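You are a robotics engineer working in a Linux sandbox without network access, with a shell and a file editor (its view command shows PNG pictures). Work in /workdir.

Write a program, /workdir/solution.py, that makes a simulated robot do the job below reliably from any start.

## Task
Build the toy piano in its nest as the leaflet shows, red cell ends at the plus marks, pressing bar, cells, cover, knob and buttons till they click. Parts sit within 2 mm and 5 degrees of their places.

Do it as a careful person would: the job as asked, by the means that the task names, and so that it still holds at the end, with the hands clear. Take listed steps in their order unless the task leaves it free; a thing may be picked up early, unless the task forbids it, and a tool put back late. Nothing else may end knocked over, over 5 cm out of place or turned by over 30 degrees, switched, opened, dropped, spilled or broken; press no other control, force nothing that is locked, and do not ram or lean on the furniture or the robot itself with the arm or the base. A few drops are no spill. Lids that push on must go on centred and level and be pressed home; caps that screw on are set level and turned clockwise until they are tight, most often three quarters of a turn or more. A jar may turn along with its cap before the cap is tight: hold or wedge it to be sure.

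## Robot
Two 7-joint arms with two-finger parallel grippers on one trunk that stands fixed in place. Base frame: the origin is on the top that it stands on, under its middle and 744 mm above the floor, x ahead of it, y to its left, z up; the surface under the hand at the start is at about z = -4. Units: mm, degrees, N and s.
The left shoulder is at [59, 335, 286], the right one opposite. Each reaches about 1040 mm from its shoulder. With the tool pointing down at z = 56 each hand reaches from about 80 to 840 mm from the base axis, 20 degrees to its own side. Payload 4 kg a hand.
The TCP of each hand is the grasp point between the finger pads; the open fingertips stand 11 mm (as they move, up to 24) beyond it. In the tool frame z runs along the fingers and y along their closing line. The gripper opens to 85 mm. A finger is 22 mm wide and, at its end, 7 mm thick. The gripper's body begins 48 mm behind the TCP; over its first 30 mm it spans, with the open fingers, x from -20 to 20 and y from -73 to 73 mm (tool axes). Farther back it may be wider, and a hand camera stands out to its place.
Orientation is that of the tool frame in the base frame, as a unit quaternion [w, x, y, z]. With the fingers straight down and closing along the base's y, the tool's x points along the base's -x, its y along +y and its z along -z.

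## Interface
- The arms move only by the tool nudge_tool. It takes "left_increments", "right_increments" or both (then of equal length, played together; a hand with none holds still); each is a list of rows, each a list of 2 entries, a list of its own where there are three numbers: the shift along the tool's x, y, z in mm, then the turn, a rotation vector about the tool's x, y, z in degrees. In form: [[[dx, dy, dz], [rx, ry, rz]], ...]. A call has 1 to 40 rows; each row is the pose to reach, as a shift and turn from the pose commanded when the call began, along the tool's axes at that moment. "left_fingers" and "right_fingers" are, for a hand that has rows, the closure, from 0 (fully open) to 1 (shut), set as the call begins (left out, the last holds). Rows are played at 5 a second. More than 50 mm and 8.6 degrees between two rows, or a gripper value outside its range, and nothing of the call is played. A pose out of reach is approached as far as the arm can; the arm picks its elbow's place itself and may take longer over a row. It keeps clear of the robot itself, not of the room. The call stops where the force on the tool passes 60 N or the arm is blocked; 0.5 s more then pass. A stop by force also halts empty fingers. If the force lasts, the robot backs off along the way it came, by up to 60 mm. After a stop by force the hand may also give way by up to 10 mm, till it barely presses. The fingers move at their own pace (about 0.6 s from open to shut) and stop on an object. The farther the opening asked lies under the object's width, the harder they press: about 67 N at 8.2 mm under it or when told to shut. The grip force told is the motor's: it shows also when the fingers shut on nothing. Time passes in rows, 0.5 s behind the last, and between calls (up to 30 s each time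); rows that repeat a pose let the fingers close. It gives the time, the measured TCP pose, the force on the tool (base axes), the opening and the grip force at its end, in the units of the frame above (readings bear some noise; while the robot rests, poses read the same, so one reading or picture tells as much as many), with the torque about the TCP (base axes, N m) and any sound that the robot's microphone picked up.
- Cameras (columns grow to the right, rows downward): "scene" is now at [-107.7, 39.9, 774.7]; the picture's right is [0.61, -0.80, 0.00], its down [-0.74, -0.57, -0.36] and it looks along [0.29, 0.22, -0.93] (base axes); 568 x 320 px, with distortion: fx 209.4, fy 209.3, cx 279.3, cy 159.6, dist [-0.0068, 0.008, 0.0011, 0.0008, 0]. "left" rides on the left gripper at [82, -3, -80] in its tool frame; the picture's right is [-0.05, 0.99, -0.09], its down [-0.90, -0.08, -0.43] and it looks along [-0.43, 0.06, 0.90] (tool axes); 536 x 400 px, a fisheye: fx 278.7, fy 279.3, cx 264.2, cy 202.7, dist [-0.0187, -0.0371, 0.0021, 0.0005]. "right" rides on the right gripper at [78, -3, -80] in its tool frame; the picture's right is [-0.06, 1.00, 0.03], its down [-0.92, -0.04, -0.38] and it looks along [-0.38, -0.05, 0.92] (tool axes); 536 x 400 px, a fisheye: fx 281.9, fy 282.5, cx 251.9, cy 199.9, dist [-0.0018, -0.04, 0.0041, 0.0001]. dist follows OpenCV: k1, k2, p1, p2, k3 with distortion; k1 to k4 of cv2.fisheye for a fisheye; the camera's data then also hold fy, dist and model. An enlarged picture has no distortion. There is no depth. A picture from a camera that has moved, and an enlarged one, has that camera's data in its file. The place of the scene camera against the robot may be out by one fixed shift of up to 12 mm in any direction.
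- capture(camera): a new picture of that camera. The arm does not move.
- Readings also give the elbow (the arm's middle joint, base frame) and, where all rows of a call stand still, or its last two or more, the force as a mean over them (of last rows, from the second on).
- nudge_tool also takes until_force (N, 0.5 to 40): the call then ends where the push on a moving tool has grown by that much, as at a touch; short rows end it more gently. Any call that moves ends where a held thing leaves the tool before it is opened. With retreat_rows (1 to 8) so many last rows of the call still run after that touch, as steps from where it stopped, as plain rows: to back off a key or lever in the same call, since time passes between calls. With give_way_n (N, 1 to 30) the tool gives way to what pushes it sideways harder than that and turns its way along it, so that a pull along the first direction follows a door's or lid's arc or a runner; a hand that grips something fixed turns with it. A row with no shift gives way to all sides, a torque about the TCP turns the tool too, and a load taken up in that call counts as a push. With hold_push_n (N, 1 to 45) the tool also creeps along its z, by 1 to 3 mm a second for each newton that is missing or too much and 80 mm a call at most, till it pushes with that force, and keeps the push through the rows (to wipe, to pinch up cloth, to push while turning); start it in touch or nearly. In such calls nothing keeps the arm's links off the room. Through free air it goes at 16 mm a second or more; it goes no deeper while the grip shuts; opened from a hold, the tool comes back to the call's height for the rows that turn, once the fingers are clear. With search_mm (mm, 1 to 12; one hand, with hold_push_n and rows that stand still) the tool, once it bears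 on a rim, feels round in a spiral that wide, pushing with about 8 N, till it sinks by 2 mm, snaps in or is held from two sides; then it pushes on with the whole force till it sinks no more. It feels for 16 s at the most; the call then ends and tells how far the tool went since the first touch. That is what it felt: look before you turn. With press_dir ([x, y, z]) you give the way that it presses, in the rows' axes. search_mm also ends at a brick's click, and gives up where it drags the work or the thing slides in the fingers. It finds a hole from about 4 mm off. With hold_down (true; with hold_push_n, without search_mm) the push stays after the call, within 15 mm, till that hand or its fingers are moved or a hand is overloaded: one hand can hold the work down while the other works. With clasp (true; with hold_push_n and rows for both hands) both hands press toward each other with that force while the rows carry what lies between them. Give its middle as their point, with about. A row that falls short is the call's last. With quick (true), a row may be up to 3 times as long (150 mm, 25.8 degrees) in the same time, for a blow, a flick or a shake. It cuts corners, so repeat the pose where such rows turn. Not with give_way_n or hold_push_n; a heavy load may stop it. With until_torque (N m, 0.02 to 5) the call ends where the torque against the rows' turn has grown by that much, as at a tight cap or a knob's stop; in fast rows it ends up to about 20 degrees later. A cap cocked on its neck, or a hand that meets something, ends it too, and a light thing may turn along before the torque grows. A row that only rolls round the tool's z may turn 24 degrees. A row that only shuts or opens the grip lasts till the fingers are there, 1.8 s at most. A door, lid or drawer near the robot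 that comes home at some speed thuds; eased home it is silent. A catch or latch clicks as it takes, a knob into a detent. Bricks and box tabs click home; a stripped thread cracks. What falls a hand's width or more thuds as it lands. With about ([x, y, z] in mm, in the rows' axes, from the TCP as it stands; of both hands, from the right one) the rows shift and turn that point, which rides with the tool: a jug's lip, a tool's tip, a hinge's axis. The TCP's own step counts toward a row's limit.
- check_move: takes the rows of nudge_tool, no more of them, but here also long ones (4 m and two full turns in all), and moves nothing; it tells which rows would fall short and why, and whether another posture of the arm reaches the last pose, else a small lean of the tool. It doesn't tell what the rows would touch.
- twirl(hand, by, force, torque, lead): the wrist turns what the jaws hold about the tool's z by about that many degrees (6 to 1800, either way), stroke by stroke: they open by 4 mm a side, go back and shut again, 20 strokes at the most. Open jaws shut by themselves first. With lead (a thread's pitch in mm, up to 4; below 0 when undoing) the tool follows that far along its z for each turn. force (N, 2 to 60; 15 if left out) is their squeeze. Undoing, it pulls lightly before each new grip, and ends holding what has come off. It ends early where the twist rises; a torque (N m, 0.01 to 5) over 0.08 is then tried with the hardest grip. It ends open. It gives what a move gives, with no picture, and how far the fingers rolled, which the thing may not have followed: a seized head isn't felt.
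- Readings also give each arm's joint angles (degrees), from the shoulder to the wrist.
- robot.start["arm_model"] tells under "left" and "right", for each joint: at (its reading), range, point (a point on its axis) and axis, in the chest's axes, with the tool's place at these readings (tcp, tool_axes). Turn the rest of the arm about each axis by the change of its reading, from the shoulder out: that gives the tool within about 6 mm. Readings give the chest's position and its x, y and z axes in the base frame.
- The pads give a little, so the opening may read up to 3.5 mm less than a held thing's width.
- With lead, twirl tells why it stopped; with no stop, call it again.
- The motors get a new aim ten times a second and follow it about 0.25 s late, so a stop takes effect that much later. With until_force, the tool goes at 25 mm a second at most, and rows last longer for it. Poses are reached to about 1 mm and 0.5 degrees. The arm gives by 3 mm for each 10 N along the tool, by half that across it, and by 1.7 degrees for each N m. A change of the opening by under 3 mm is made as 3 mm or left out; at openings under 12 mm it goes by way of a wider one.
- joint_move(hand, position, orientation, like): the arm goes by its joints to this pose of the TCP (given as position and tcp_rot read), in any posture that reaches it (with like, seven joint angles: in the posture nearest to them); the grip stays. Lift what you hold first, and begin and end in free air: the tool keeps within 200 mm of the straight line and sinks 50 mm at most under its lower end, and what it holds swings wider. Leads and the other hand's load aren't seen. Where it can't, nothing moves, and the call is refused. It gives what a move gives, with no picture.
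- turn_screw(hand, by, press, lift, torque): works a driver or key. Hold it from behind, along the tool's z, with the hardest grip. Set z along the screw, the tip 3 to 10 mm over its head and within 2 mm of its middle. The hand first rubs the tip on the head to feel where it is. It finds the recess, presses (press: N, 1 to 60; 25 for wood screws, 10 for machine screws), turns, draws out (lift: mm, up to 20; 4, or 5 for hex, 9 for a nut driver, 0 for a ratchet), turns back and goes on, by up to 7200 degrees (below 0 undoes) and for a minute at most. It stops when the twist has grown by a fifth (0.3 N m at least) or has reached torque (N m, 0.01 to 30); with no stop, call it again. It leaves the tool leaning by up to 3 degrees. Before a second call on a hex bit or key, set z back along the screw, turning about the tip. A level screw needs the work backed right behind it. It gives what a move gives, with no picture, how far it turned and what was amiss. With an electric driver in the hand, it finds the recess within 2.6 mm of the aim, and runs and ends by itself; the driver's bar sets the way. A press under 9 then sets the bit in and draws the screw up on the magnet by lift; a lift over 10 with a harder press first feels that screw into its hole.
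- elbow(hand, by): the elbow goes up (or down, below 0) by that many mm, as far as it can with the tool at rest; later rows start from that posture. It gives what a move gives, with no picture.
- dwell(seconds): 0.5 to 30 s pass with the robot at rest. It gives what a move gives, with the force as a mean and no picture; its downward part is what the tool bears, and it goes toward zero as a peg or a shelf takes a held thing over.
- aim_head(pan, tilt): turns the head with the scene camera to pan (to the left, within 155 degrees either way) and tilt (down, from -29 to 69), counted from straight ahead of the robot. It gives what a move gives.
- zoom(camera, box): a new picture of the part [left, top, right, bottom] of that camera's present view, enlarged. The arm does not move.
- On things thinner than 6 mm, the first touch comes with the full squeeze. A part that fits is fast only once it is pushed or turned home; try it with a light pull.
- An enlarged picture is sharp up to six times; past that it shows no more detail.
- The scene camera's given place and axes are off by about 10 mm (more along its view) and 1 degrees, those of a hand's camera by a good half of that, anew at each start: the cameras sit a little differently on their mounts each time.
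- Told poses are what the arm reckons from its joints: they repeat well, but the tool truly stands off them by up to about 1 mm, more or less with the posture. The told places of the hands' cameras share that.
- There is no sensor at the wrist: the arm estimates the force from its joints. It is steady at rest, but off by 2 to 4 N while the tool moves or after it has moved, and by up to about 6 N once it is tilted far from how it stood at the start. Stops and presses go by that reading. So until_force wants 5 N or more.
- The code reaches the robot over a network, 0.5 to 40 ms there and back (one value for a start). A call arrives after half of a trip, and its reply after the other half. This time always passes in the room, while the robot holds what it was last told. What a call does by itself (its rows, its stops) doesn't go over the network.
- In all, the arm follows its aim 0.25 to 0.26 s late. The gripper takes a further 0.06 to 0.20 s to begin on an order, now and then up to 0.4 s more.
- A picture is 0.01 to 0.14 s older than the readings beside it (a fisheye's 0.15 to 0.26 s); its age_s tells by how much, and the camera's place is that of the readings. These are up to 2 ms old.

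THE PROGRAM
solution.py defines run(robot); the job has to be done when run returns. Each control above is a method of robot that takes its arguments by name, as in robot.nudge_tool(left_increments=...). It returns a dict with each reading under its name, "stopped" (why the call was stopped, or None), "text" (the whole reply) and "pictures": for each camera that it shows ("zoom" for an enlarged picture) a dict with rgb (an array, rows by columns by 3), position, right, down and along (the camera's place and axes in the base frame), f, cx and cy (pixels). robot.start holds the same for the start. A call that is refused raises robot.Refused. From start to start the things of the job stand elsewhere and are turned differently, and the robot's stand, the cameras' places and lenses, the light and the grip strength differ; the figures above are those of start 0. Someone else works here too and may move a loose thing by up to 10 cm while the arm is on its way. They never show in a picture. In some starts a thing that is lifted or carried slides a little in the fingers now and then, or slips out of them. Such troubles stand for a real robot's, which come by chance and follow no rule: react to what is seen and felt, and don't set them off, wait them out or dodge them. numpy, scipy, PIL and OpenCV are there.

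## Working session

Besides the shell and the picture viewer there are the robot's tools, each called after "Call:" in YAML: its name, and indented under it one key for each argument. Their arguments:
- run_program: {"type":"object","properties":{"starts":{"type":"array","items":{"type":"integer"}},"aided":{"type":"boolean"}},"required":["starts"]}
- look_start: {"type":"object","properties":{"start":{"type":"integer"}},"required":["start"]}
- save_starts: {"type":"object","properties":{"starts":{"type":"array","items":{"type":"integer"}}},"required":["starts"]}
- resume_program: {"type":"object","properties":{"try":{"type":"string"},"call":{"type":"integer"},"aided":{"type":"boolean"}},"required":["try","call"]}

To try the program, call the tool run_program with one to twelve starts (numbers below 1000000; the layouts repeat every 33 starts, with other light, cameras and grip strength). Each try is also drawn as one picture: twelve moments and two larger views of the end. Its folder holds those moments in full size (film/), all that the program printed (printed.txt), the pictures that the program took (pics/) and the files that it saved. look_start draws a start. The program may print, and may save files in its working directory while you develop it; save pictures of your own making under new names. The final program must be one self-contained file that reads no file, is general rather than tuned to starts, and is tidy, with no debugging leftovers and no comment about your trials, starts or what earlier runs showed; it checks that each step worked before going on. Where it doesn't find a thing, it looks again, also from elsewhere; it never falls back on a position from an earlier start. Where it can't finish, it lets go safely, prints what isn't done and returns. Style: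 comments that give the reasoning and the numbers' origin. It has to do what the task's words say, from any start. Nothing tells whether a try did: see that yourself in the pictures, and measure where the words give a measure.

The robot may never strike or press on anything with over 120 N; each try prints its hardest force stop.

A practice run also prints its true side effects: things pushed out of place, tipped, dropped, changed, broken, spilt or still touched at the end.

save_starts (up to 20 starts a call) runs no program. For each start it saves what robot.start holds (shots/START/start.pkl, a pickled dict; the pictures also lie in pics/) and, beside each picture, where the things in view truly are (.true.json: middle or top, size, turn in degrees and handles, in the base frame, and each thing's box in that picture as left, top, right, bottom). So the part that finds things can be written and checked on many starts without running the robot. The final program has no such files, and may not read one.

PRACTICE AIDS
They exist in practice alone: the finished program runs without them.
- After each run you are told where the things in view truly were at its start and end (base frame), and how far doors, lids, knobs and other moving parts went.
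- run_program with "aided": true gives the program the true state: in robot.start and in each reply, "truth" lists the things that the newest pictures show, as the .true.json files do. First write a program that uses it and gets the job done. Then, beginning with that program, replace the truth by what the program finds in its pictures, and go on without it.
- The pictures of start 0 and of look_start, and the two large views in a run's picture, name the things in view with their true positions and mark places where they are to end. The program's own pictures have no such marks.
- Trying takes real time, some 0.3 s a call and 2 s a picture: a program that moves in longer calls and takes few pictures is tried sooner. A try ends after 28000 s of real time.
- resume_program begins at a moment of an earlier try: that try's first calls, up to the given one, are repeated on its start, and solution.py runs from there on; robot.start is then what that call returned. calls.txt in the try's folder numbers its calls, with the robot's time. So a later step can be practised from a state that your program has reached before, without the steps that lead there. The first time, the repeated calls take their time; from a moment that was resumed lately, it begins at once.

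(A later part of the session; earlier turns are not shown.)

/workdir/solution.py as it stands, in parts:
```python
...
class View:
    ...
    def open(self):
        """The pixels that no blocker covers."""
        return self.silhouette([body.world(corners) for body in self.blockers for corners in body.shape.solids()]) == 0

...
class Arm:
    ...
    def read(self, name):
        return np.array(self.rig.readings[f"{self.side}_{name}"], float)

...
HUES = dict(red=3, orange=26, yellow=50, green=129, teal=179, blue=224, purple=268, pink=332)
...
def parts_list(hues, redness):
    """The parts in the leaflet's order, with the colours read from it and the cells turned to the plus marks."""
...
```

Call:
run_program:
  starts: [365,366,367,368,369,370,371,372,373,374,375,376]

```text
start 365: the program ran to its end; ended at 1293 s after 718 calls; force stops 0; side effects: none; picture: runs/101_start365/film.png
truly, at the start (base frame, mm): contact board middle [419.0, -106.0, 10.0], turned -86.0 degrees; dome strip middle [473.0, -110.0, 11.0], turned -94.0 degrees; red piano key middle [222.0, 404.0, 3.0], turned 110.0 degrees; orange piano key middle [333.0, 257.0, 6.0], turned 100.0 degrees; yellow piano key middle [268.0, 195.0, 6.0], turned 106.0 degrees; green piano key middle [431.0, 260.0, 6.0], turned 8.0 degrees; teal piano key middle [344.0, 131.0, 6.0], turned -109.0 degrees; blue piano key middle [587.0, 209.0, 3.0], turned 154.0 degrees; purple piano key middle [396.0, 380.0, 6.0], turned -79.0 degrees; pink piano key middle [182.0, 128.0, 3.0], turned 23.0 degrees; large speaker middle [445.0, -556.0, 2.0], turned 63.0 degrees; key bar middle [512.0, -128.0, 13.0], turned 79.0 degrees; dry cell middle [358.0, -311.0, 12.0], turned 87.0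 degrees; dry cell middle [353.0, -397.0, 12.0], turned 87.0 degrees; dry cell middle [275.0, -543.0, 3.0], turned -38.0 degrees; piano cover middle [182.0, -415.0, 19.0], turned -97.0 degrees
truly, at the end (base frame, mm): contact board middle [233.0, -91.0, 9.0], turned -94.0 degrees; dome strip middle [233.0, -92.0, 15.0], turned 85.0 degrees; red piano key middle [268.0, 2.0, 26.0], turned -94.0 degrees; orange piano key middle [265.0, -25.0, 26.0], turned -95.0 degrees; yellow piano key middle [263.0, -53.0, 26.0], turned -95.0 degrees; green piano key middle [261.0, -80.0, 26.0], turned -94.0 degrees; teal piano key middle [259.0, -107.0, 26.0], turned -94.0 degrees; blue piano key middle [257.0, -134.0, 26.0], turned -94.0 degrees; purple piano key middle [255.0, -162.0, 26.0], turned -94.0 degrees; pink piano key middle [253.0, -190.0, 26.0], turned -94.0 degrees; large speaker middle [348.0, -6.0, 13.0], turned -151.0 degrees; key bar middle [303.0, -97.0, 36.0], turned 86.0 degrees; dry cell middle [338.0, -170.0, 18.0], turned -94.0 degrees; dry cell middle [346.0, -65.0, 18.0], turned -94.0 degrees; dry cell middle [342.0, -118.0, 18.0], turned -95.0 degrees; piano cover middle [323.0, -99.0, 45.0], turned -94.0 degrees
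The piano is built.

start 366: the program ran to its end; ended at 1281 s after 709 calls; force stops 0; side effects: none; picture: runs/101_start366/film.png
truly, at the start (base frame, mm): contact board middle [443.0, -94.0, 11.0], turned 100.0 degrees; dome strip middle [492.0, -82.0, 12.0], turned -79.0 degrees; red piano key middle [503.0, 311.0, 4.0], turned 1.0 degrees; orange piano key middle [323.0, 430.0, 4.0], turned -96.0 degrees; yellow piano key middle [374.0, 244.0, 8.0], turned 101.0 degrees; green piano key middle [232.0, 186.0, 8.0], turned 81.0 degrees; teal piano key middle [425.0, 151.0, 8.0], turned 49.0 degrees; blue piano key middle [555.0, 235.0, 4.0], turned 97.0 degrees; purple piano key middle [363.0, 324.0, 8.0], turned 64.0 degrees; pink piano key middle [316.0, 122.0, 8.0], turned -91.0 degrees; large speaker middle [646.0, -389.0, 3.0], turned -147.0 degrees; key bar middle [555.0, -75.0, 9.0], turned 97.0 degrees; dry cell middle [449.0, -302.0, 10.0], turned 108.0 degrees; dry cell middle [461.0, -433.0, 10.0], turned 19.0 degrees; dry cell middle [496.0, -518.0, 10.0], turned -152.0 degrees; piano cover middle [244.0, -470.0, 21.0], turned 114.0 degrees
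truly, at the end (base frame, mm): contact board middle [252.0, -127.0, 11.0], turned 101.0 degrees; dome strip middle [252.0, -128.0, 17.0], turned 101.0 degrees; red piano key middle [261.0, -24.0, 28.0], turned -79.0 degrees; orange piano key middle [266.0, -52.0, 28.0], turned -79.0 degrees; yellow piano key middle [272.0, -80.0, 28.0], turned -79.0 degrees; green piano key middle [277.0, -108.0, 28.0], turned -79.0 degrees; teal piano key middle [283.0, -136.0, 28.0], turned -79.0 degrees; blue piano key middle [289.0, -165.0, 28.0], turned -79.0 degrees; purple piano key middle [294.0, -193.0, 28.0], turned -79.0 degrees; pink piano key middle [299.0, -221.0, 28.0], turned -79.0 degrees; large speaker middle [345.0, -10.0, 14.0], turned -115.0 degrees; key bar middle [325.0, -114.0, 38.0], turned 101.0 degrees; dry cell middle [369.0, -124.0, 19.0], turned -79.0 degrees; dry cell middle [380.0, -178.0, 20.0], turned -79.0 degrees; dry cell middle [359.0, -70.0, 20.0], turned -79.0 degrees; piano cover middle [345.0, -110.0, 48.0], turned -79.0 degrees
contact board: the fingers closed to 18.0 mm with 3 N on a part 22.5 mm wide
speaker: it slipped out of the fingers
The piano is built.

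start 367: the program ran to its end; ended at 1379 s after 747 calls; force stops 0; side effects: none; picture: runs/101_start367/film.png
truly, at the start (base frame, mm): contact board middle [486.0, 157.0, 13.0], turned 76.0 degrees; dome strip middle [533.0, 146.0, 14.0], turned -100.0 degrees; red piano key middle [662.0, 421.0, 6.0], turned -80.0 degrees; orange piano key middle [529.0, 673.0, 6.0], turned 103.0 degrees; yellow piano key middle [475.0, 387.0, 10.0], turned 67.0 degrees; green piano key middle [493.0, 430.0, 10.0], turned -123.0 degrees; teal piano key middle [224.0, 319.0, 6.0], turned -23.0 degrees; blue piano key middle [429.0, 578.0, 10.0], turned 56.0 degrees; purple piano key middle [375.0, 385.0, 10.0], turned -120.0 degrees; pink piano key middle [434.0, 508.0, 10.0], turned -105.0 degrees; large speaker middle [290.0, -22.0, 5.0], turned 96.0 degrees; key bar middle [578.0, 114.0, 16.0], turned 72.0 degrees; dry cell middle [451.0, -138.0, 12.0], turned 40.0 degrees; dry cell middle [347.0, -140.0, 6.0], turned 7.0 degrees; dry cell middle [338.0, -273.0, 12.0], turned -51.0 degrees; piano cover middle [148.0, -119.0, 23.0], turned -90.0 degrees
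truly, at the end (base frame, mm): contact board middle [293.0, 190.0, 13.0], turned 79.0 degrees; dome strip middle [293.0, 190.0, 19.0], turned 80.0 degrees; red piano key middle [339.0, 284.0, 30.0], turned -101.0 degrees; orange piano key middle [333.0, 255.0, 30.0], turned -101.0 degrees; yellow piano key middle [328.0, 227.0, 30.0], turned -100.0 degrees; green piano key middle [324.0, 199.0, 30.0], turned -101.0 degrees; teal piano key middle [318.0, 171.0, 30.0], turned -100.0 degrees; blue piano key middle [313.0, 143.0, 30.0], turned -101.0 degrees; purple piano key middle [308.0, 114.0, 30.0], turned -100.0 degrees; pink piano key middle [303.0, 86.0, 30.0], turned -100.0 degrees; large speaker middle [421.0, 266.0, 17.0], turned 132.0 degrees; key bar middle [365.0, 177.0, 41.0], turned 80.0 degrees; dry cell middle [413.0, 205.0, 22.0], turned -101.0 degrees; dry cell middle [403.0, 151.0, 22.0], turned -100.0 degrees; piano cover middle [385.0, 173.0, 50.0], turned -100.0 degrees; volume knob middle [376.0, 77.0, 57.0], turned 12.0 degrees
contact board: the fingers closed to 18.8 mm with 0 N on a part 22.5 mm wide
contact board: it slipped out of the fingers
dome strip: it slipped out of the fingers
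cell 1: it slipped out of the fingers
The piano is built.

start 368: the program ran to its end; ended at 1195 s after 663 calls; force stops 0; side effects: none; picture: runs/101_start368/film.png
truly, at the start (base frame, mm): contact board middle [510.0, 309.0, 13.0], turned 74.0 degrees; dome strip middle [560.0, 297.0, 14.0], turned -105.0 degrees; red piano key middle [569.0, 519.0, 10.0], turned -132.0 degrees; orange piano key middle [188.0, 508.0, 6.0], turned 152.0 degrees; yellow piano key middle [721.0, 536.0, 6.0], turned -155.0 degrees; green piano key middle [552.0, 795.0, 6.0], turned 70.0 degrees; teal piano key middle [408.0, 576.0, 10.0], turned 179.0 degrees; blue piano key middle [568.0, 627.0, 10.0], turned 64.0 degrees; purple piano key middle [467.0, 726.0, 10.0], turned 146.0 degrees; pink piano key middle [622.0, 682.0, 10.0], turned -122.0 degrees; large speaker middle [259.0, -29.0, 5.0], turned 126.0 degrees; key bar middle [611.0, 300.0, 16.0], turned 75.0 degrees; dry cell middle [429.0, 122.0, 11.0], turned -88.0 degrees; dry cell middle [293.0, 109.0, 6.0], turned 75.0 degrees; dry cell middle [363.0, -35.0, 11.0], turned 93.0 degrees; piano cover middle [173.0, 90.0, 21.0], turned -102.0 degrees
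truly, at the end (base frame, mm): contact board middle [337.0, 360.0, 12.0], turned -104.0 degrees; dome strip middle [337.0, 360.0, 17.0], turned 76.0 degrees; red piano key middle [386.0, 443.0, 28.0], turned -104.0 degrees; orange piano key middle [379.0, 417.0, 28.0], turned -104.0 degrees; yellow piano key middle [373.0, 392.0, 28.0], turned -105.0 degrees; green piano key middle [366.0, 366.0, 28.0], turned -104.0 degrees; teal piano key middle [360.0, 340.0, 28.0], turned -104.0 degrees; blue piano key middle [353.0, 314.0, 28.0], turned -104.0 degrees; purple piano key middle [346.0, 288.0, 28.0], turned -104.0 degrees; pink piano key middle [340.0, 262.0, 28.0], turned -104.0 degrees; large speaker middle [462.0, 422.0, 15.0], turned -97.0 degrees; key bar middle [403.0, 342.0, 38.0], turned 75.0 degrees; dry cell middle [450.0, 366.0, 20.0], turned -104.0 degrees; dry cell middle [424.0, 266.0, 20.0], turned -104.0 degrees; dry cell middle [437.0, 316.0, 20.0], turned -105.0 degrees; piano cover middle [422.0, 338.0, 46.0], turned -104.0 degrees
speaker: it slipped out of the fingers
The piano is built.

start 369: the program ran to its end; ended at 1379 s after 740 calls; force stops 0; side effects: none; picture: runs/101_start369/film.png
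truly, at the start (base frame, mm): contact board middle [441.0, -63.0, 8.0], turned -96.0 degrees; dome strip middle [488.0, -67.0, 9.0], turned -92.0 degrees; red piano key middle [382.0, 457.0, 1.0], turned 73.0 degrees; orange piano key middle [307.0, 205.0, 6.0], turned 70.0 degrees; yellow piano key middle [306.0, 315.0, 6.0], turned -115.0 degrees; green piano key middle [588.0, 211.0, 1.0], turned 113.0 degrees; teal piano key middle [160.0, 485.0, 1.0], turned -84.0 degrees; blue piano key middle [430.0, 164.0, 6.0], turned -129.0 degrees; purple piano key middle [54.0, 186.0, 1.0], turned -18.0 degrees; pink piano key middle [77.0, 32.0, 1.0], turned 2.0 degrees; large speaker middle [429.0, -454.0, 7.0], turned 59.0 degrees; key bar middle [532.0, -85.0, 11.0], turned -87.0 degrees; dry cell middle [400.0, -281.0, 12.0], turned -93.0 degrees; dry cell middle [433.0, -345.0, 7.0], turned 178.0 degrees; dry cell middle [382.0, -497.0, 7.0], turned -168.0 degrees; piano cover middle [188.0, -371.0, 18.0], turned -91.0 degrees
truly, at the end (base frame, mm): contact board middle [244.0, -60.0, 8.0], turned 88.0 degrees; dome strip middle [245.0, -60.0, 15.0], turned 88.0 degrees; red piano key middle [276.0, 40.0, 26.0], turned -91.0 degrees; orange piano key middle [275.0, 12.0, 26.0], turned -92.0 degrees; yellow piano key middle [274.0, -17.0, 26.0], turned -92.0 degrees; green piano key middle [273.0, -46.0, 26.0], turned -92.0 degrees; teal piano key middle [272.0, -74.0, 26.0], turned -92.0 degrees; blue piano key middle [271.0, -104.0, 26.0], turned -91.0 degrees; purple piano key middle [271.0, -132.0, 26.0], turned -92.0 degrees; pink piano key middle [270.0, -160.0, 26.0], turned -92.0 degrees; large speaker middle [361.0, 35.0, 12.0], turned 102.0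 degrees; key bar middle [318.0, -62.0, 36.0], turned 88.0 degrees; dry cell middle [358.0, -137.0, 17.0], turned -92.0 degrees; dry cell middle [359.0, -82.0, 17.0], turned -92.0 degrees; dry cell middle [361.0, -26.0, 17.0], turned -92.0 degrees; piano cover middle [338.0, -63.0, 45.0], turned -92.0 degrees
green key: it does not lie as it was seen
The piano is built.

start 370: the program ran to its end; ended at 1362 s after 764 calls; force stops 0; side effects: none; picture: runs/101_start370/film.png
truly, at the start (base frame, mm): contact board middle [489.0, 164.0, 5.0], turned 74.0 degrees; dome strip middle [532.0, 154.0, 6.0], turned -103.0 degrees; red piano key middle [560.0, 387.0, 2.0], turned -74.0 degrees; orange piano key middle [581.0, 490.0, 2.0], turned 74.0 degrees; yellow piano key middle [397.0, 471.0, 2.0], turned -105.0 degrees; green piano key middle [581.0, 438.0, 2.0], turned 80.0 degrees; teal piano key middle [428.0, 683.0, -2.0], turned -135.0 degrees; blue piano key middle [614.0, 681.0, -2.0], turned 80.0 degrees; purple piano key middle [719.0, 387.0, -2.0], turned -69.0 degrees; pink piano key middle [412.0, 549.0, 2.0], turned -114.0 degrees; large speaker middle [289.0, -256.0, -3.0], turned 168.0 degrees; key bar middle [571.0, 153.0, 8.0], turned 71.0 degrees; dry cell middle [401.0, -51.0, 7.0], turned -100.0 degrees; dry cell middle [387.0, -133.0, 7.0], turned -100.0 degrees; dry cell middle [372.0, -215.0, 7.0], turned -100.0 degrees; piano cover middle [171.0, -116.0, 13.0], turned -105.0 degrees
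truly, at the end (base frame, mm): contact board middle [299.0, 208.0, 4.0], turned 77.0 degrees; dome strip middle [299.0, 208.0, 9.0], turned -103.0 degrees; red piano key middle [346.0, 292.0, 20.0], turned -103.0 degrees; orange piano key middle [340.0, 266.0, 20.0], turned -103.0 degrees; yellow piano key middle [334.0, 241.0, 20.0], turned -103.0 degrees; green piano key middle [328.0, 215.0, 20.0], turned -103.0 degrees; teal piano key middle [322.0, 189.0, 20.0], turned -103.0 degrees; blue piano key middle [316.0, 163.0, 20.0], turned -103.0 degrees; purple piano key middle [310.0, 138.0, 20.0], turned -103.0 degrees; pink piano key middle [304.0, 112.0, 20.0], turned -103.0 degrees; large speaker middle [422.0, 272.0, 7.0], turned 20.0 degrees; key bar middle [366.0, 193.0, 30.0], turned -103.0 degrees; dry cell middle [411.0, 217.0, 12.0], turned -103.0 degrees; dry cell middle [399.0, 167.0, 12.0], turned -103.0 degrees; dry cell middle [388.0, 118.0, 12.0], turned -103.0 degrees; piano cover middle [384.0, 188.0, 38.0], turned -103.0 degrees
dome strip: it slipped out of the fingers
cell 2: it slipped out of the fingers
The piano is built.

start 371: the program ran to its end; ended at 1393 s after 761 calls; force stops 0; side effects: none; picture: runs/101_start371/film.png
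truly, at the start (base frame, mm): contact board middle [441.0, 345.0, 5.0], turned 81.0 degrees; dome strip middle [493.0, 350.0, 6.0], turned -88.0 degrees; red piano key middle [408.0, 712.0, 2.0], turned 3.0 degrees; orange piano key middle [144.0, 751.0, -2.0], turned -165.0 degrees; yellow piano key middle [567.0, 634.0, -2.0], turned 177.0 degrees; green piano key middle [422.0, 876.0, -2.0], turned -87.0 degrees; teal piano key middle [301.0, 679.0, 2.0], turned -86.0 degrees; blue piano key middle [312.0, 621.0, 2.0], turned -75.0 degrees; purple piano key middle [165.0, 560.0, -2.0], turned -16.0 degrees; pink piano key middle [429.0, 598.0, 2.0], turned -38.0 degrees; large speaker middle [497.0, -114.0, 1.0], turned 176.0 degrees; key bar middle [548.0, 346.0, 8.0], turned 91.0 degrees; dry cell middle [419.0, 179.0, -2.0], turned 131.0 degrees; dry cell middle [429.0, 26.0, 4.0], turned 45.0 degrees; dry cell middle [429.0, -115.0, 4.0], turned -43.0 degrees; piano cover middle [165.0, 31.0, 14.0], turned -83.0 degrees
truly, at the end (base frame, mm): contact board middle [253.0, 342.0, 4.0], turned 92.0 degrees; dome strip middle [253.0, 342.0, 10.0], turned -88.0 degrees; red piano key middle [277.0, 439.0, 21.0], turned -88.0 degrees; orange piano key middle [277.0, 411.0, 21.0], turned -88.0 degrees; yellow piano key middle [278.0, 384.0, 21.0], turned -88.0 degrees; green piano key middle [279.0, 357.0, 21.0], turned -89.0 degrees; teal piano key middle [280.0, 329.0, 21.0], turned -88.0 degrees; blue piano key middle [281.0, 302.0, 21.0], turned -88.0 degrees; purple piano key middle [282.0, 274.0, 21.0], turned -88.0 degrees; pink piano key middle [282.0, 247.0, 21.0], turned -88.0 degrees; large speaker middle [358.0, 439.0, 8.0], turned 44.0 degrees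; key bar middle [323.0, 344.0, 31.0], turned -88.0 degrees; dry cell middle [365.0, 275.0, 13.0], turned -88.0 degrees; dry cell middle [362.0, 381.0, 13.0], turned -88.0 degrees; dry cell middle [363.0, 328.0, 12.0], turned -88.0 degrees; piano cover middle [342.0, 345.0, 40.0], turned -88.0 degrees
cell 1: the fingers met something beside it
The piano is built.

start 372: the program ran to its end; ended at 1600 s after 860 calls; force stops 0; side effects: none; picture: runs/101_start372/film.png
truly, at the start (base frame, mm): contact board middle [423.0, 242.0, 14.0], turned -95.0 degrees; dome strip middle [474.0, 249.0, 16.0], turned -88.0 degrees; red piano key middle [77.0, 537.0, 7.0], turned 18.0 degrees; orange piano key middle [249.0, 537.0, 11.0], turned 123.0 degrees; yellow piano key middle [356.0, 645.0, 11.0], turned -33.0 degrees; green piano key middle [271.0, 452.0, 11.0], turned -68.0 degrees; teal piano key middle [261.0, 639.0, 11.0], turned -118.0 degrees; blue piano key middle [530.0, 540.0, 7.0], turned 148.0 degrees; purple piano key middle [371.0, 486.0, 11.0], turned -130.0 degrees; pink piano key middle [238.0, 755.0, 7.0], turned -64.0 degrees; large speaker middle [584.0, -106.0, 6.0], turned -81.0 degrees; key bar middle [506.0, 228.0, 17.0], turned 93.0 degrees; dry cell middle [379.0, 24.0, 17.0], turned -85.0 degrees; dry cell middle [364.0, -14.0, 13.0], turned 13.0 degrees; dry cell middle [395.0, -153.0, 17.0], turned -85.0 degrees; piano cover middle [171.0, -73.0, 23.0], turned -95.0 degrees
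truly, at the end (base frame, mm): contact board middle [232.0, 240.0, 14.0], turned -88.0 degrees; dome strip middle [232.0, 240.0, 19.0], turned 92.0 degrees; red piano key middle [256.0, 339.0, 31.0], turned -88.0 degrees; orange piano key middle [257.0, 311.0, 31.0], turned -88.0 degrees; yellow piano key middle [258.0, 283.0, 31.0], turned -88.0 degrees; green piano key middle [259.0, 255.0, 31.0], turned -88.0 degrees; teal piano key middle [260.0, 227.0, 31.0], turned -88.0 degrees; blue piano key middle [262.0, 198.0, 31.0], turned -88.0 degrees; purple piano key middle [262.0, 170.0, 31.0], turned -87.0 degrees; pink piano key middle [264.0, 142.0, 31.0], turned -88.0 degrees; large speaker middle [340.0, 340.0, 17.0], turned -34.0 degrees; key bar middle [304.0, 242.0, 41.0], turned -88.0 degrees; dry cell middle [348.0, 172.0, 23.0], turned -88.0 degrees; dry cell middle [346.0, 226.0, 22.0], turned -88.0 degrees; dry cell middle [344.0, 280.0, 22.0], turned -89.0 degrees; piano cover middle [324.0, 243.0, 50.0], turned -88.0 degrees
contact board: it slipped out of the fingers
contact board: it slipped out of the fingers
dome strip: the fingers met something beside it
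The piano is built.

start 373: the program ran to its end; ended at 1182 s after 679 calls; force stops 0; side effects: none; picture: runs/101_start373/film.png
truly, at the start (base frame, mm): contact board middle [467.0, 197.0, 7.0], turned 84.0 degrees; dome strip middle [520.0, 191.0, 8.0], turned -98.0 degrees; red piano key middle [347.0, 537.0, 3.0], turned -89.0 degrees; orange piano key middle [516.0, 440.0, 3.0], turned 66.0 degrees; yellow piano key middle [351.0, 613.0, 3.0], turned -124.0 degrees; green piano key middle [533.0, 599.0, 3.0], turned -129.0 degrees; teal piano key middle [656.0, 457.0, -1.0], turned -4.0 degrees; blue piano key middle [156.0, 379.0, -1.0], turned 17.0 degrees; purple piano key middle [658.0, 678.0, -1.0], turned 80.0 degrees; pink piano key middle [248.0, 622.0, -1.0], turned -15.0 degrees; large speaker middle [497.0, -200.0, -1.0], turned -128.0 degrees; key bar middle [557.0, 197.0, 10.0], turned 85.0 degrees; dry cell middle [371.0, 28.0, -1.0], turned -88.0 degrees; dry cell middle [382.0, -66.0, 5.0], turned -24.0 degrees; dry cell middle [395.0, -251.0, 5.0], turned -139.0 degrees; piano cover middle [199.0, -72.0, 15.0], turned -123.0 degrees
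truly, at the end (base frame, mm): contact board middle [283.0, 223.0, 6.0], turned 82.0 degrees; dome strip middle [283.0, 223.0, 11.0], turned -98.0 degrees; red piano key middle [321.0, 312.0, 22.0], turned -98.0 degrees; orange piano key middle [318.0, 285.0, 22.0], turned -98.0 degrees; yellow piano key middle [315.0, 259.0, 22.0], turned -97.0 degrees; green piano key middle [311.0, 233.0, 22.0], turned -97.0 degrees; teal piano key middle [308.0, 207.0, 22.0], turned -98.0 degrees; blue piano key middle [304.0, 180.0, 22.0], turned -98.0 degrees; purple piano key middle [301.0, 154.0, 22.0], turned -97.0 degrees; pink piano key middle [297.0, 128.0, 22.0], turned -97.0 degrees; large speaker middle [400.0, 299.0, 9.0], turned 87.0 degrees; key bar middle [351.0, 214.0, 31.0], turned -98.0 degrees; dry cell middle [380.0, 142.0, 14.0], turned -97.0 degrees; dry cell middle [394.0, 243.0, 13.0], turned -98.0 degrees; dry cell middle [387.0, 192.0, 13.0], turned -98.0 degrees; piano cover middle [370.0, 212.0, 40.0], turned -98.0 degrees
cell 2: it slipped out of the fingers
The piano is built.

start 374: the program ran to its end; ended at 1388 s after 756 calls; force stops 0; side effects: none; picture: runs/101_start374/film.png
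truly, at the start (base frame, mm): contact board middle [427.0, 326.0, 10.0], turned 92.0 degrees; dome strip middle [476.0, 325.0, 11.0], turned -87.0 degrees; red piano key middle [365.0, 689.0, 6.0], turned -80.0 degrees; orange piano key middle [414.0, 534.0, 6.0], turned 81.0 degrees; yellow piano key middle [279.0, 577.0, 6.0], turned 137.0 degrees; green piano key middle [259.0, 820.0, 2.0], turned 95.0 degrees; teal piano key middle [356.0, 747.0, 6.0], turned 82.0 degrees; blue piano key middle [233.0, 714.0, 6.0], turned 122.0 degrees; purple piano key middle [537.0, 591.0, 2.0], turned -81.0 degrees; pink piano key middle [74.0, 616.0, 2.0], turned 61.0 degrees; large speaker middle [591.0, -39.0, 1.0], turned -100.0 degrees; key bar middle [511.0, 322.0, 13.0], turned -83.0 degrees; dry cell middle [357.0, 101.0, 5.0], turned 115.0 degrees; dry cell middle [378.0, 15.0, 11.0], turned -101.0 degrees; dry cell middle [408.0, -135.0, 6.0], turned 94.0 degrees; piano cover middle [157.0, -12.0, 18.0], turned -86.0 degrees
truly, at the end (base frame, mm): contact board middle [235.0, 312.0, 8.0], turned 93.0 degrees; dome strip middle [235.0, 312.0, 14.0], turned -87.0 degrees; red piano key middle [256.0, 409.0, 25.0], turned -87.0 degrees; orange piano key middle [259.0, 382.0, 25.0], turned -87.0 degrees; yellow piano key middle [260.0, 355.0, 25.0], turned -87.0 degrees; green piano key middle [262.0, 327.0, 25.0], turned -87.0 degrees; teal piano key middle [263.0, 300.0, 25.0], turned -87.0 degrees; blue piano key middle [264.0, 273.0, 25.0], turned -87.0 degrees; purple piano key middle [266.0, 245.0, 25.0], turned -87.0 degrees; pink piano key middle [268.0, 218.0, 25.0], turned -87.0 degrees; large speaker middle [338.0, 412.0, 12.0], turned 126.0 degrees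; key bar middle [305.0, 316.0, 35.0], turned -87.0 degrees; dry cell middle [346.0, 301.0, 17.0], turned -87.0 degrees; dry cell middle [344.0, 353.0, 16.0], turned -87.0 degrees; dry cell middle [349.0, 248.0, 16.0], turned -87.0 degrees; piano cover middle [325.0, 317.0, 43.0], turned -87.0 degrees
The piano is built.

start 375: the program ran to its end; ended at 1514 s after 797 calls; force stops 0; side effects: none; picture: runs/101_start375/film.png
truly, at the start (base frame, mm): contact board middle [360.0, 306.0, 6.0], turned -76.0 degrees; dome strip middle [416.0, 312.0, 8.0], turned -85.0 degrees; red piano key middle [296.0, 616.0, 2.0], turned 104.0 degrees; orange piano key middle [179.0, 689.0, 2.0], turned 92.0 degrees; yellow piano key middle [314.0, 512.0, 2.0], turned -97.0 degrees; green piano key middle [310.0, 684.0, 2.0], turned -73.0 degrees; teal piano key middle [189.0, 577.0, 2.0], turned 159.0 degrees; blue piano key middle [485.0, 626.0, -1.0], turned -66.0 degrees; purple piano key middle [192.0, 488.0, 2.0], turned -111.0 degrees; pink piano key middle [39.0, 497.0, -1.0], turned -27.0 degrees; large speaker middle [500.0, -142.0, 2.0], turned -107.0 degrees; key bar middle [447.0, 312.0, 9.0], turned 94.0 degrees; dry cell middle [372.0, 128.0, -1.0], turned 6.0 degrees; dry cell middle [383.0, 12.0, 5.0], turned 3.0 degrees; dry cell middle [388.0, -140.0, 5.0], turned -82.0 degrees; piano cover middle [149.0, -63.0, 15.0], turned 82.0 degrees
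truly, at the end (base frame, mm): contact board middle [174.0, 291.0, 5.0], turned -85.0 degrees; dome strip middle [173.0, 291.0, 11.0], turned -85.0 degrees; red piano key middle [193.0, 390.0, 22.0], turned -85.0 degrees; orange piano key middle [196.0, 362.0, 22.0], turned -86.0 degrees; yellow piano key middle [198.0, 335.0, 22.0], turned -86.0 degrees; green piano key middle [200.0, 307.0, 22.0], turned -85.0 degrees; teal piano key middle [203.0, 280.0, 22.0], turned -86.0 degrees; blue piano key middle [205.0, 252.0, 22.0], turned -86.0 degrees; purple piano key middle [207.0, 225.0, 22.0], turned -86.0 degrees; pink piano key middle [209.0, 197.0, 22.0], turned -85.0 degrees; large speaker middle [275.0, 395.0, 9.0], turned 62.0 degrees; key bar middle [245.0, 297.0, 32.0], turned 95.0 degrees; dry cell middle [291.0, 230.0, 14.0], turned -85.0 degrees; dry cell middle [282.0, 336.0, 14.0], turned -85.0 degrees; piano cover middle [264.0, 299.0, 41.0], turned -85.0 degrees; volume knob middle [280.0, 207.0, 48.0], turned 93.0 degrees
The piano is built.

start 376: the program ran to its end; ended at 1229 s after 719 calls; force stops 0; side effects: none; picture: runs/101_start376/film.png
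truly, at the start (base frame, mm): contact board middle [456.0, 446.0, 13.0], turned -91.0 degrees; dome strip middle [511.0, 439.0, 14.0], turned -98.0 degrees; red piano key middle [354.0, 868.0, 9.0], turned -107.0 degrees; orange piano key middle [634.0, 708.0, 5.0], turned 11.0 degrees; yellow piano key middle [508.0, 812.0, 9.0], turned 26.0 degrees; green piano key middle [362.0, 689.0, 9.0], turned 56.0 degrees; teal piano key middle [176.0, 702.0, 5.0], turned 141.0 degrees; blue piano key middle [320.0, 799.0, 9.0], turned -94.0 degrees; purple piano key middle [485.0, 952.0, 5.0], turned 110.0 degrees; pink piano key middle [474.0, 665.0, 9.0], turned -88.0 degrees; large speaker middle [472.0, 167.0, 11.0], turned 32.0 degrees; key bar middle [544.0, 438.0, 16.0], turned 80.0 degrees; dry cell middle [392.0, 174.0, 11.0], turned -38.0 degrees; dry cell middle [369.0, 139.0, 15.0], turned -106.0 degrees; dry cell middle [371.0, 20.0, 11.0], turned -14.0 degrees; piano cover middle [84.0, 164.0, 21.0], turned -163.0 degrees
truly, at the end (base frame, mm): contact board middle [273.0, 472.0, 12.0], turned 82.0 degrees; dome strip middle [273.0, 472.0, 17.0], turned 82.0 degrees; red piano key middle [313.0, 562.0, 28.0], turned -98.0 degrees; orange piano key middle [309.0, 536.0, 28.0], turned -98.0 degrees; yellow piano key middle [305.0, 509.0, 28.0], turned -97.0 degrees; green piano key middle [301.0, 482.0, 28.0], turned -97.0 degrees; teal piano key middle [298.0, 455.0, 28.0], turned -98.0 degrees; blue piano key middle [294.0, 428.0, 28.0], turned -98.0 degrees; purple piano key middle [290.0, 401.0, 28.0], turned -97.0 degrees; pink piano key middle [287.0, 375.0, 28.0], turned -98.0 degrees; large speaker middle [392.0, 550.0, 15.0], turned 39.0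 degrees; key bar middle [342.0, 463.0, 38.0], turned -98.0 degrees; dry cell middle [372.0, 388.0, 20.0], turned -98.0 degrees; dry cell middle [379.0, 440.0, 20.0], turned -98.0 degrees; dry cell middle [386.0, 492.0, 20.0], turned -98.0 degrees; piano cover middle [361.0, 460.0, 47.0], turned -98.0 degrees
green key: it does not lie as it was seen
The piano is built.
```

```bash
cd /workdir && cat dev/t22.py; python dev/t22.py runs/101_*; cat dev/meas.py | head -60; ls runs/101_start365 | head -20
```

```text
# montage of the last look at the whole piano: t22.py runs...
import sys,glob,cv2,numpy as np
ims=[]
for d in sys.argv[1:]:
    fs=sorted(glob.glob(d+'/pics/*_zoom.png'),key=lambda f:int(f.split('/')[-1].split('_')[0]))
    im=cv2.imread(fs[-14]); h=im.shape[0]; im=cv2.resize(im[h//8:-h//8,h//8:-h//8],(330,330),interpolation=cv2.INTER_AREA)
    cv2.putText(im,d.split('start')[-1],(3,16),0,0.6,(0,255,255),2); ims.append(im)
while len(ims)%4: ims.append(ims[0]*0)
cv2.imwrite('v/a.png',np.vstack([np.hstack(ims[i:i+4]) for i in range(0,len(ims),4)]))
import numpy as np
from scipy.optimize import least_squares
# board strip 8 keys speaker bar cover | cells
D={319:"255 -61 5 254 -62 11 285 36 22 284 8 22 284 -20 22 283 -48 22 282 -76 22 282 -104 22 281 -132 22 280 -160 22 368 32 9 327 -63 32 347 -64 41 369 -28 14 368 -82 14 367 -136 14",
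320:"219 273 11 218 273 17 239 373 28 242 345 28 244 317 28 246 289 28 248 261 28 249 233 28 251 204 28 253 177 28 324 377 15 291 278 38 311 279 47 329 317 20 333 263 20 337 208 20",
321:"199 -206 13 199 -206 19 223 -105 30 224 -133 30 226 -161 30 227 -190 30 228 -219 30 229 -248 30 230 -276 30 232 -305 30 309 -103 17 272 -202 41 293 -202 50 313 -164 22 315 -219 22 318 -274 22",
322:"202 370 7 202 370 12 214 471 24 218 444 24 223 416 24 227 388 24 232 361 24 236 333 24 240 305 23 245 278 23 296 482 10 273 382 34 293 385 43 308 424 15 317 371 15 325 317 15",
323:"286 328 4 286 327 10 325 422 21 322 394 21 318 366 21 315 339 21 312 310 21 309 283 21 306 255 21 302 227 21 407 410 8 357 319 31 377 317 40 402 350 13 396 297 13 390 243 13",
324:"300 332 6 300 333 12 339 420 22 334 394 22 331 368 22 327 342 22 323 316 22 320 290 22 316 263 22 312 237 22 417 407 10 367 323 32 385 320 40 410 351 15 402 300 14",
325:"265 -177 11 265 -177 17 267 -73 28 274 -100 28 282 -128 28 289 -156 28 296 -184 28 303 -211 28 310 -239 28 317 -267 28 350 -54 14 336 -159 38 356 -154 48 368 -113 20 381 -166 19 395 -220 20",
326:"164 404 9 164 404 14 171 499 25 176 473 25 181 447 25 186 422 25 191 396 25 197 371 25 202 345 25 207 320 25 248 512 12 230 417 34 248 421 42 261 457 17 270 408 17",
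327:"290 171 10 290 171 15 328 260 26 325 234 26 322 207 26 318 181 26 315 155 26 312 128 26 308 102 26 304 76 26 407 248 13 358 162 35 377 160 44 401 191 18 394 140 18",
328:"269 346 12 269 347 18 302 439 29 300 412 29 298 385 29 296 358 29 294 332 29 292 304 29 290 277 29 288 250 29 383 432 16 338 342 38 357 340 47 380 373 20 376 321 20",
329:"243 421 11 244 421 17 275 520 28 274 491 28 274 462 28 272 434 28 272 405 28 271 377 28 270 348 28 269 319 28 360 516 14 318 418 38 338 418 47 361 454 19 359 399 19",
330:"220 258 10 220 259 16 236 362 27 239 333 27 243 305 27 246 276 27 249 248 27 253 219 27 256 191 27 259 162 27 321 370 14 293 267 38 313 269 47 330 308 19 336 253 19 343 198 19"}
exec(open('/workdir/solution.py').read())
import inspect
parts=parts_list(list(HUES.values()),np.ones(3))
mid=np.array([apply(p.seat,p.kind.laid.corners().mean(0)) for p in parts])
N=mid[list(range(10))+[11,10,15,12,13,14]]
R=[]
for s,t in D.items():
    P=np.array(t.split(),float).reshape(-1,3)
    f=lambda v:(apply(inv(flat(*v[:4])),P)-v[4]*N[:len(P)])
    v=least_squares(lambda v:f(v).ravel(),[*P[11],-90,1],loss='soft_l1',f_scale=0.5).x
    R.append(np.vstack([f(v),np.full((16-len(P),3),np.nan)]))
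R=np.array(R); m=np.nanmedian(R,0)
print('steady offset of the model middles',np.round(m,1).tolist())
for s,r in zip(D,R): print(s,'worst vs model %.1f'%np.nanmax(np.linalg.norm(r,axis=1)),'vs usual place %.1f'%np.nanmax(np.linalg.norm(r-m,axis=1)))
calls.txt
film
film.png
pics
printed.txt
solution.py
```

View /workdir/v/a.png

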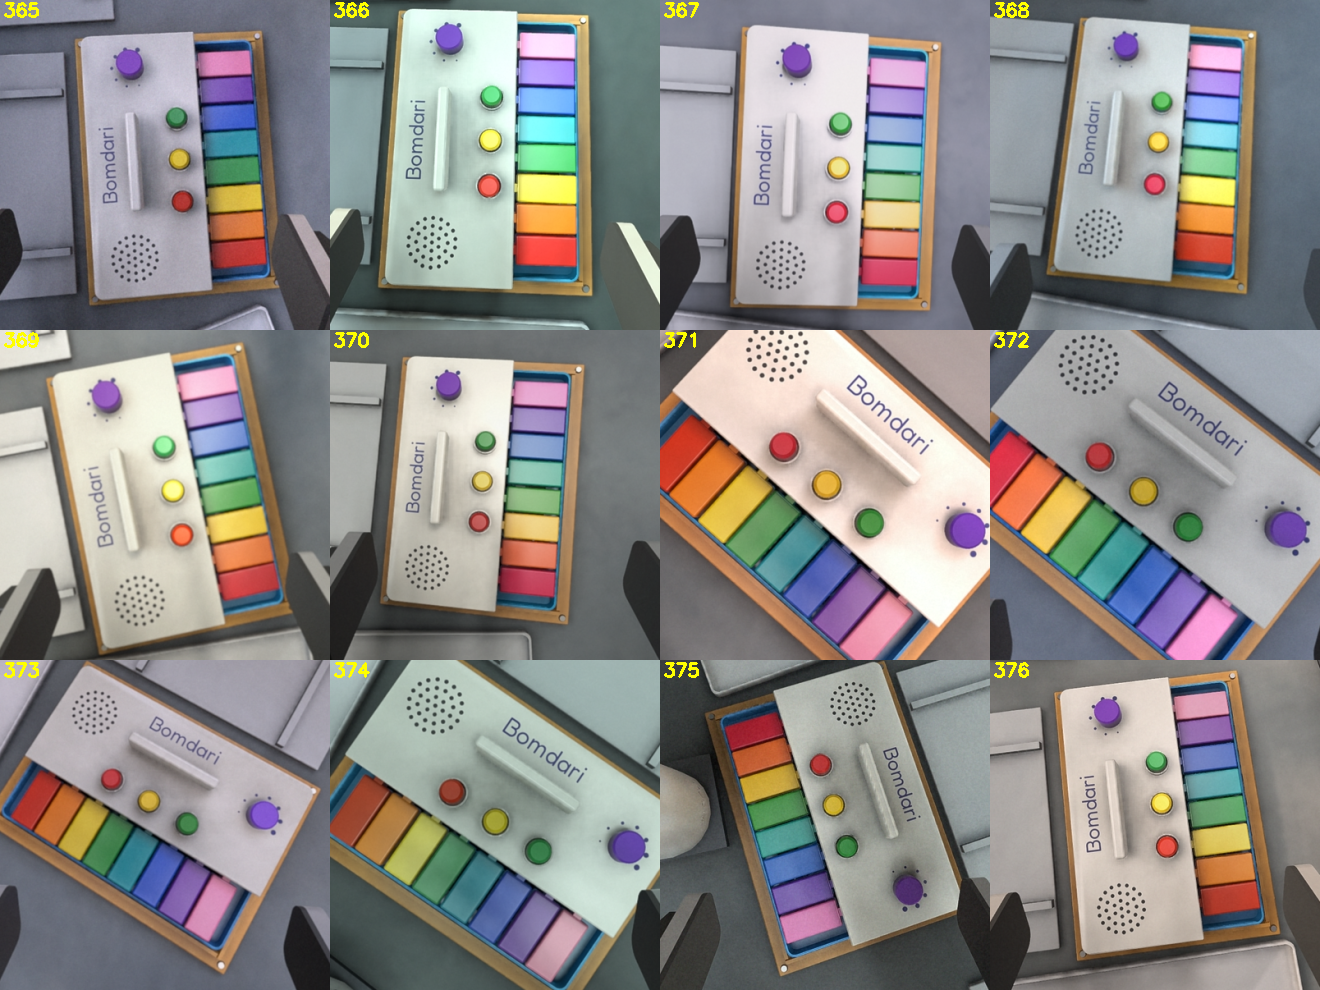

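```bash
cd /workdir && python - <<'EOF'
import re
s=open('dev/meas.py').read()
D='''D={365:"233 -91 9 233 -92 15 268 2 26 265 -25 26 263 -53 26 261 -80 26 259 -107 26 257 -134 26 255 -162 26 253 -190 26 348 -6 13 303 -97 36 323 -99 45 346 -65 18 342 -118 18 338 -170 18",
366:"252 -127 11 252 -128 17 261 -24 28 266 -52 28 272 -80 28 277 -108 28 283 -136 28 289 -165 28 294 -193 28 299 -221 28 345 -10 14 325 -114 38 345 -110 48 359 -70 20 369 -124 19 380 -178 20",
367:"293 190 13 293 190 19 339 284 30 333 255 30 328 227 30 324 199 30 318 171 30 313 143 30 308 114 30 303 86 30 421 266 17 365 177 41 385 173 50 413 205 22 403 151 22",
368:"337 360 12 337 360 17 386 443 28 379 417 28 373 392 28 366 366 28 360 340 28 353 314 28 346 288 28 340 262 28 462 422 15 403 342 38 422 338 46 450 366 20 437 316 20 424 266 20",
369:"244 -60 8 245 -60 15 276 40 26 275 12 26 274 -17 26 273 -46 26 272 -74 26 271 -104 26 271 -132 26 270 -160 26 361 35 12 318 -62 36 338 -63 45 361 -26 17 359 -82 17 358 -137 17",
370:"299 208 4 299 208 9 346 292 20 340 266 20 334 241 20 328 215 20 322 189 20 316 163 20 310 138 20 304 112 20 422 272 7 366 193 30 384 188 38 411 217 12 399 167 12 388 118 12",
371:"253 342 4 253 342 10 277 439 21 277 411 21 278 384 21 279 357 21 280 329 21 281 302 21 282 274 21 282 247 21 358 439 8 323 344 31 342 345 40 362 381 13 363 328 12 365 275 13",
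372:"232 240 14 232 240 19 256 339 31 257 311 31 258 283 31 259 255 31 260 227 31 262 198 31 262 170 31 264 142 31 340 340 17 304 242 41 324 243 50 344 280 22 346 226 22 348 172 23",
373:"283 223 6 283 223 11 321 312 22 318 285 22 315 259 22 311 233 22 308 207 22 304 180 22 301 154 22 297 128 22 400 299 9 351 214 31 370 212 40 394 243 13 387 192 13 380 142 14",
374:"235 312 8 235 312 14 256 409 25 259 382 25 260 355 25 262 327 25 263 300 25 264 273 25 266 245 25 268 218 25 338 412 12 305 316 35 325 317 43 344 353 16 346 301 17 349 248 16",
375:"174 291 5 173 291 11 193 390 22 196 362 22 198 335 22 200 307 22 203 280 22 205 252 22 207 225 22 209 197 22 275 395 9 245 297 32 264 299 41 282 336 14 nan nan nan 291 230 14",
376:"273 472 12 273 472 17 313 562 28 309 536 28 305 509 28 301 482 28 298 455 28 294 428 28 290 401 28 287 375 28 392 550 15 342 463 38 361 460 47 386 492 20 379 440 20 372 388 20"}
'''
s=re.sub(r'D=\{.*?\}\n',lambda m:D,s,flags=re.S,count=1).replace("f(v).ravel()","np.nan_to_num(f(v)).ravel()")
s=s.replace("parts_list(list(HUES.values()),np.ones(3))","parts_list(list(HUES.values())+[0,50,127,270],np.ones(3))")
open('dev/meas2.py','w').write(s)
EOF
python dev/meas2.py; for d in runs/101_*; do echo $d $(grep -c -i click $d/calls.txt); done; head -3 runs/101_start365/calls.txt; sed -n '/^def run/,$p' solution.py
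```

```text
steady offset of the model middles [[0.0, -0.0, -0.2], [0.1, 0.0, 1.0], [-0.1, 0.0, -0.1], [0.0, -0.2, -0.1], [-0.3, -0.1, -0.1], [-0.2, -0.1, -0.1], [-0.3, 0.1, -0.1], [0.2, 0.1, -0.1], [0.2, 0.1, -0.1], [-0.0, 0.3, -0.1], [0.0, -0.2, 0.0], [0.0, -0.0, 0.1], [-0.1, -0.1, -0.9], [0.4, 0.0, 0.3], [0.5, -0.1, 0.2], [0.2, 0.1, 0.4]]
365 worst vs model 1.0 vs usual place 1.0
366 worst vs model 1.6 vs usual place 1.0
367 worst vs model 1.4 vs usual place 0.9
368 worst vs model 1.3 vs usual place 0.7
369 worst vs model 1.9 vs usual place 1.1
370 worst vs model 1.0 vs usual place 0.9
371 worst vs model 1.1 vs usual place 0.8
372 worst vs model 1.2 vs usual place 0.7
373 worst vs model 1.1 vs usual place 0.9
374 worst vs model 1.6 vs usual place 1.0
375 worst vs model 1.4 vs usual place 1.0
376 worst vs model 0.8 vs usual place 0.7
runs/101_start365 0
runs/101_start366 0
runs/101_start367 0
runs/101_start368 0
runs/101_start369 0
runs/101_start370 0
runs/101_start371 0
runs/101_start372 0
runs/101_start373 0
runs/101_start374 0
runs/101_start375 0
runs/101_start376 0
1 3.6 s nudge_tool
2 6.9 s nudge_tool
3 10.5 s nudge_tool
def run(robot):
    rig = Rig(robot)
    arms = [Arm(rig, side) for side in ("left", "right")]
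    for _ in range(3):
        try:
            return Job(rig, arms).build()
        except Setback as setback:
            print(f"Setting up: {setback}")
    print("Nothing is built.")
```

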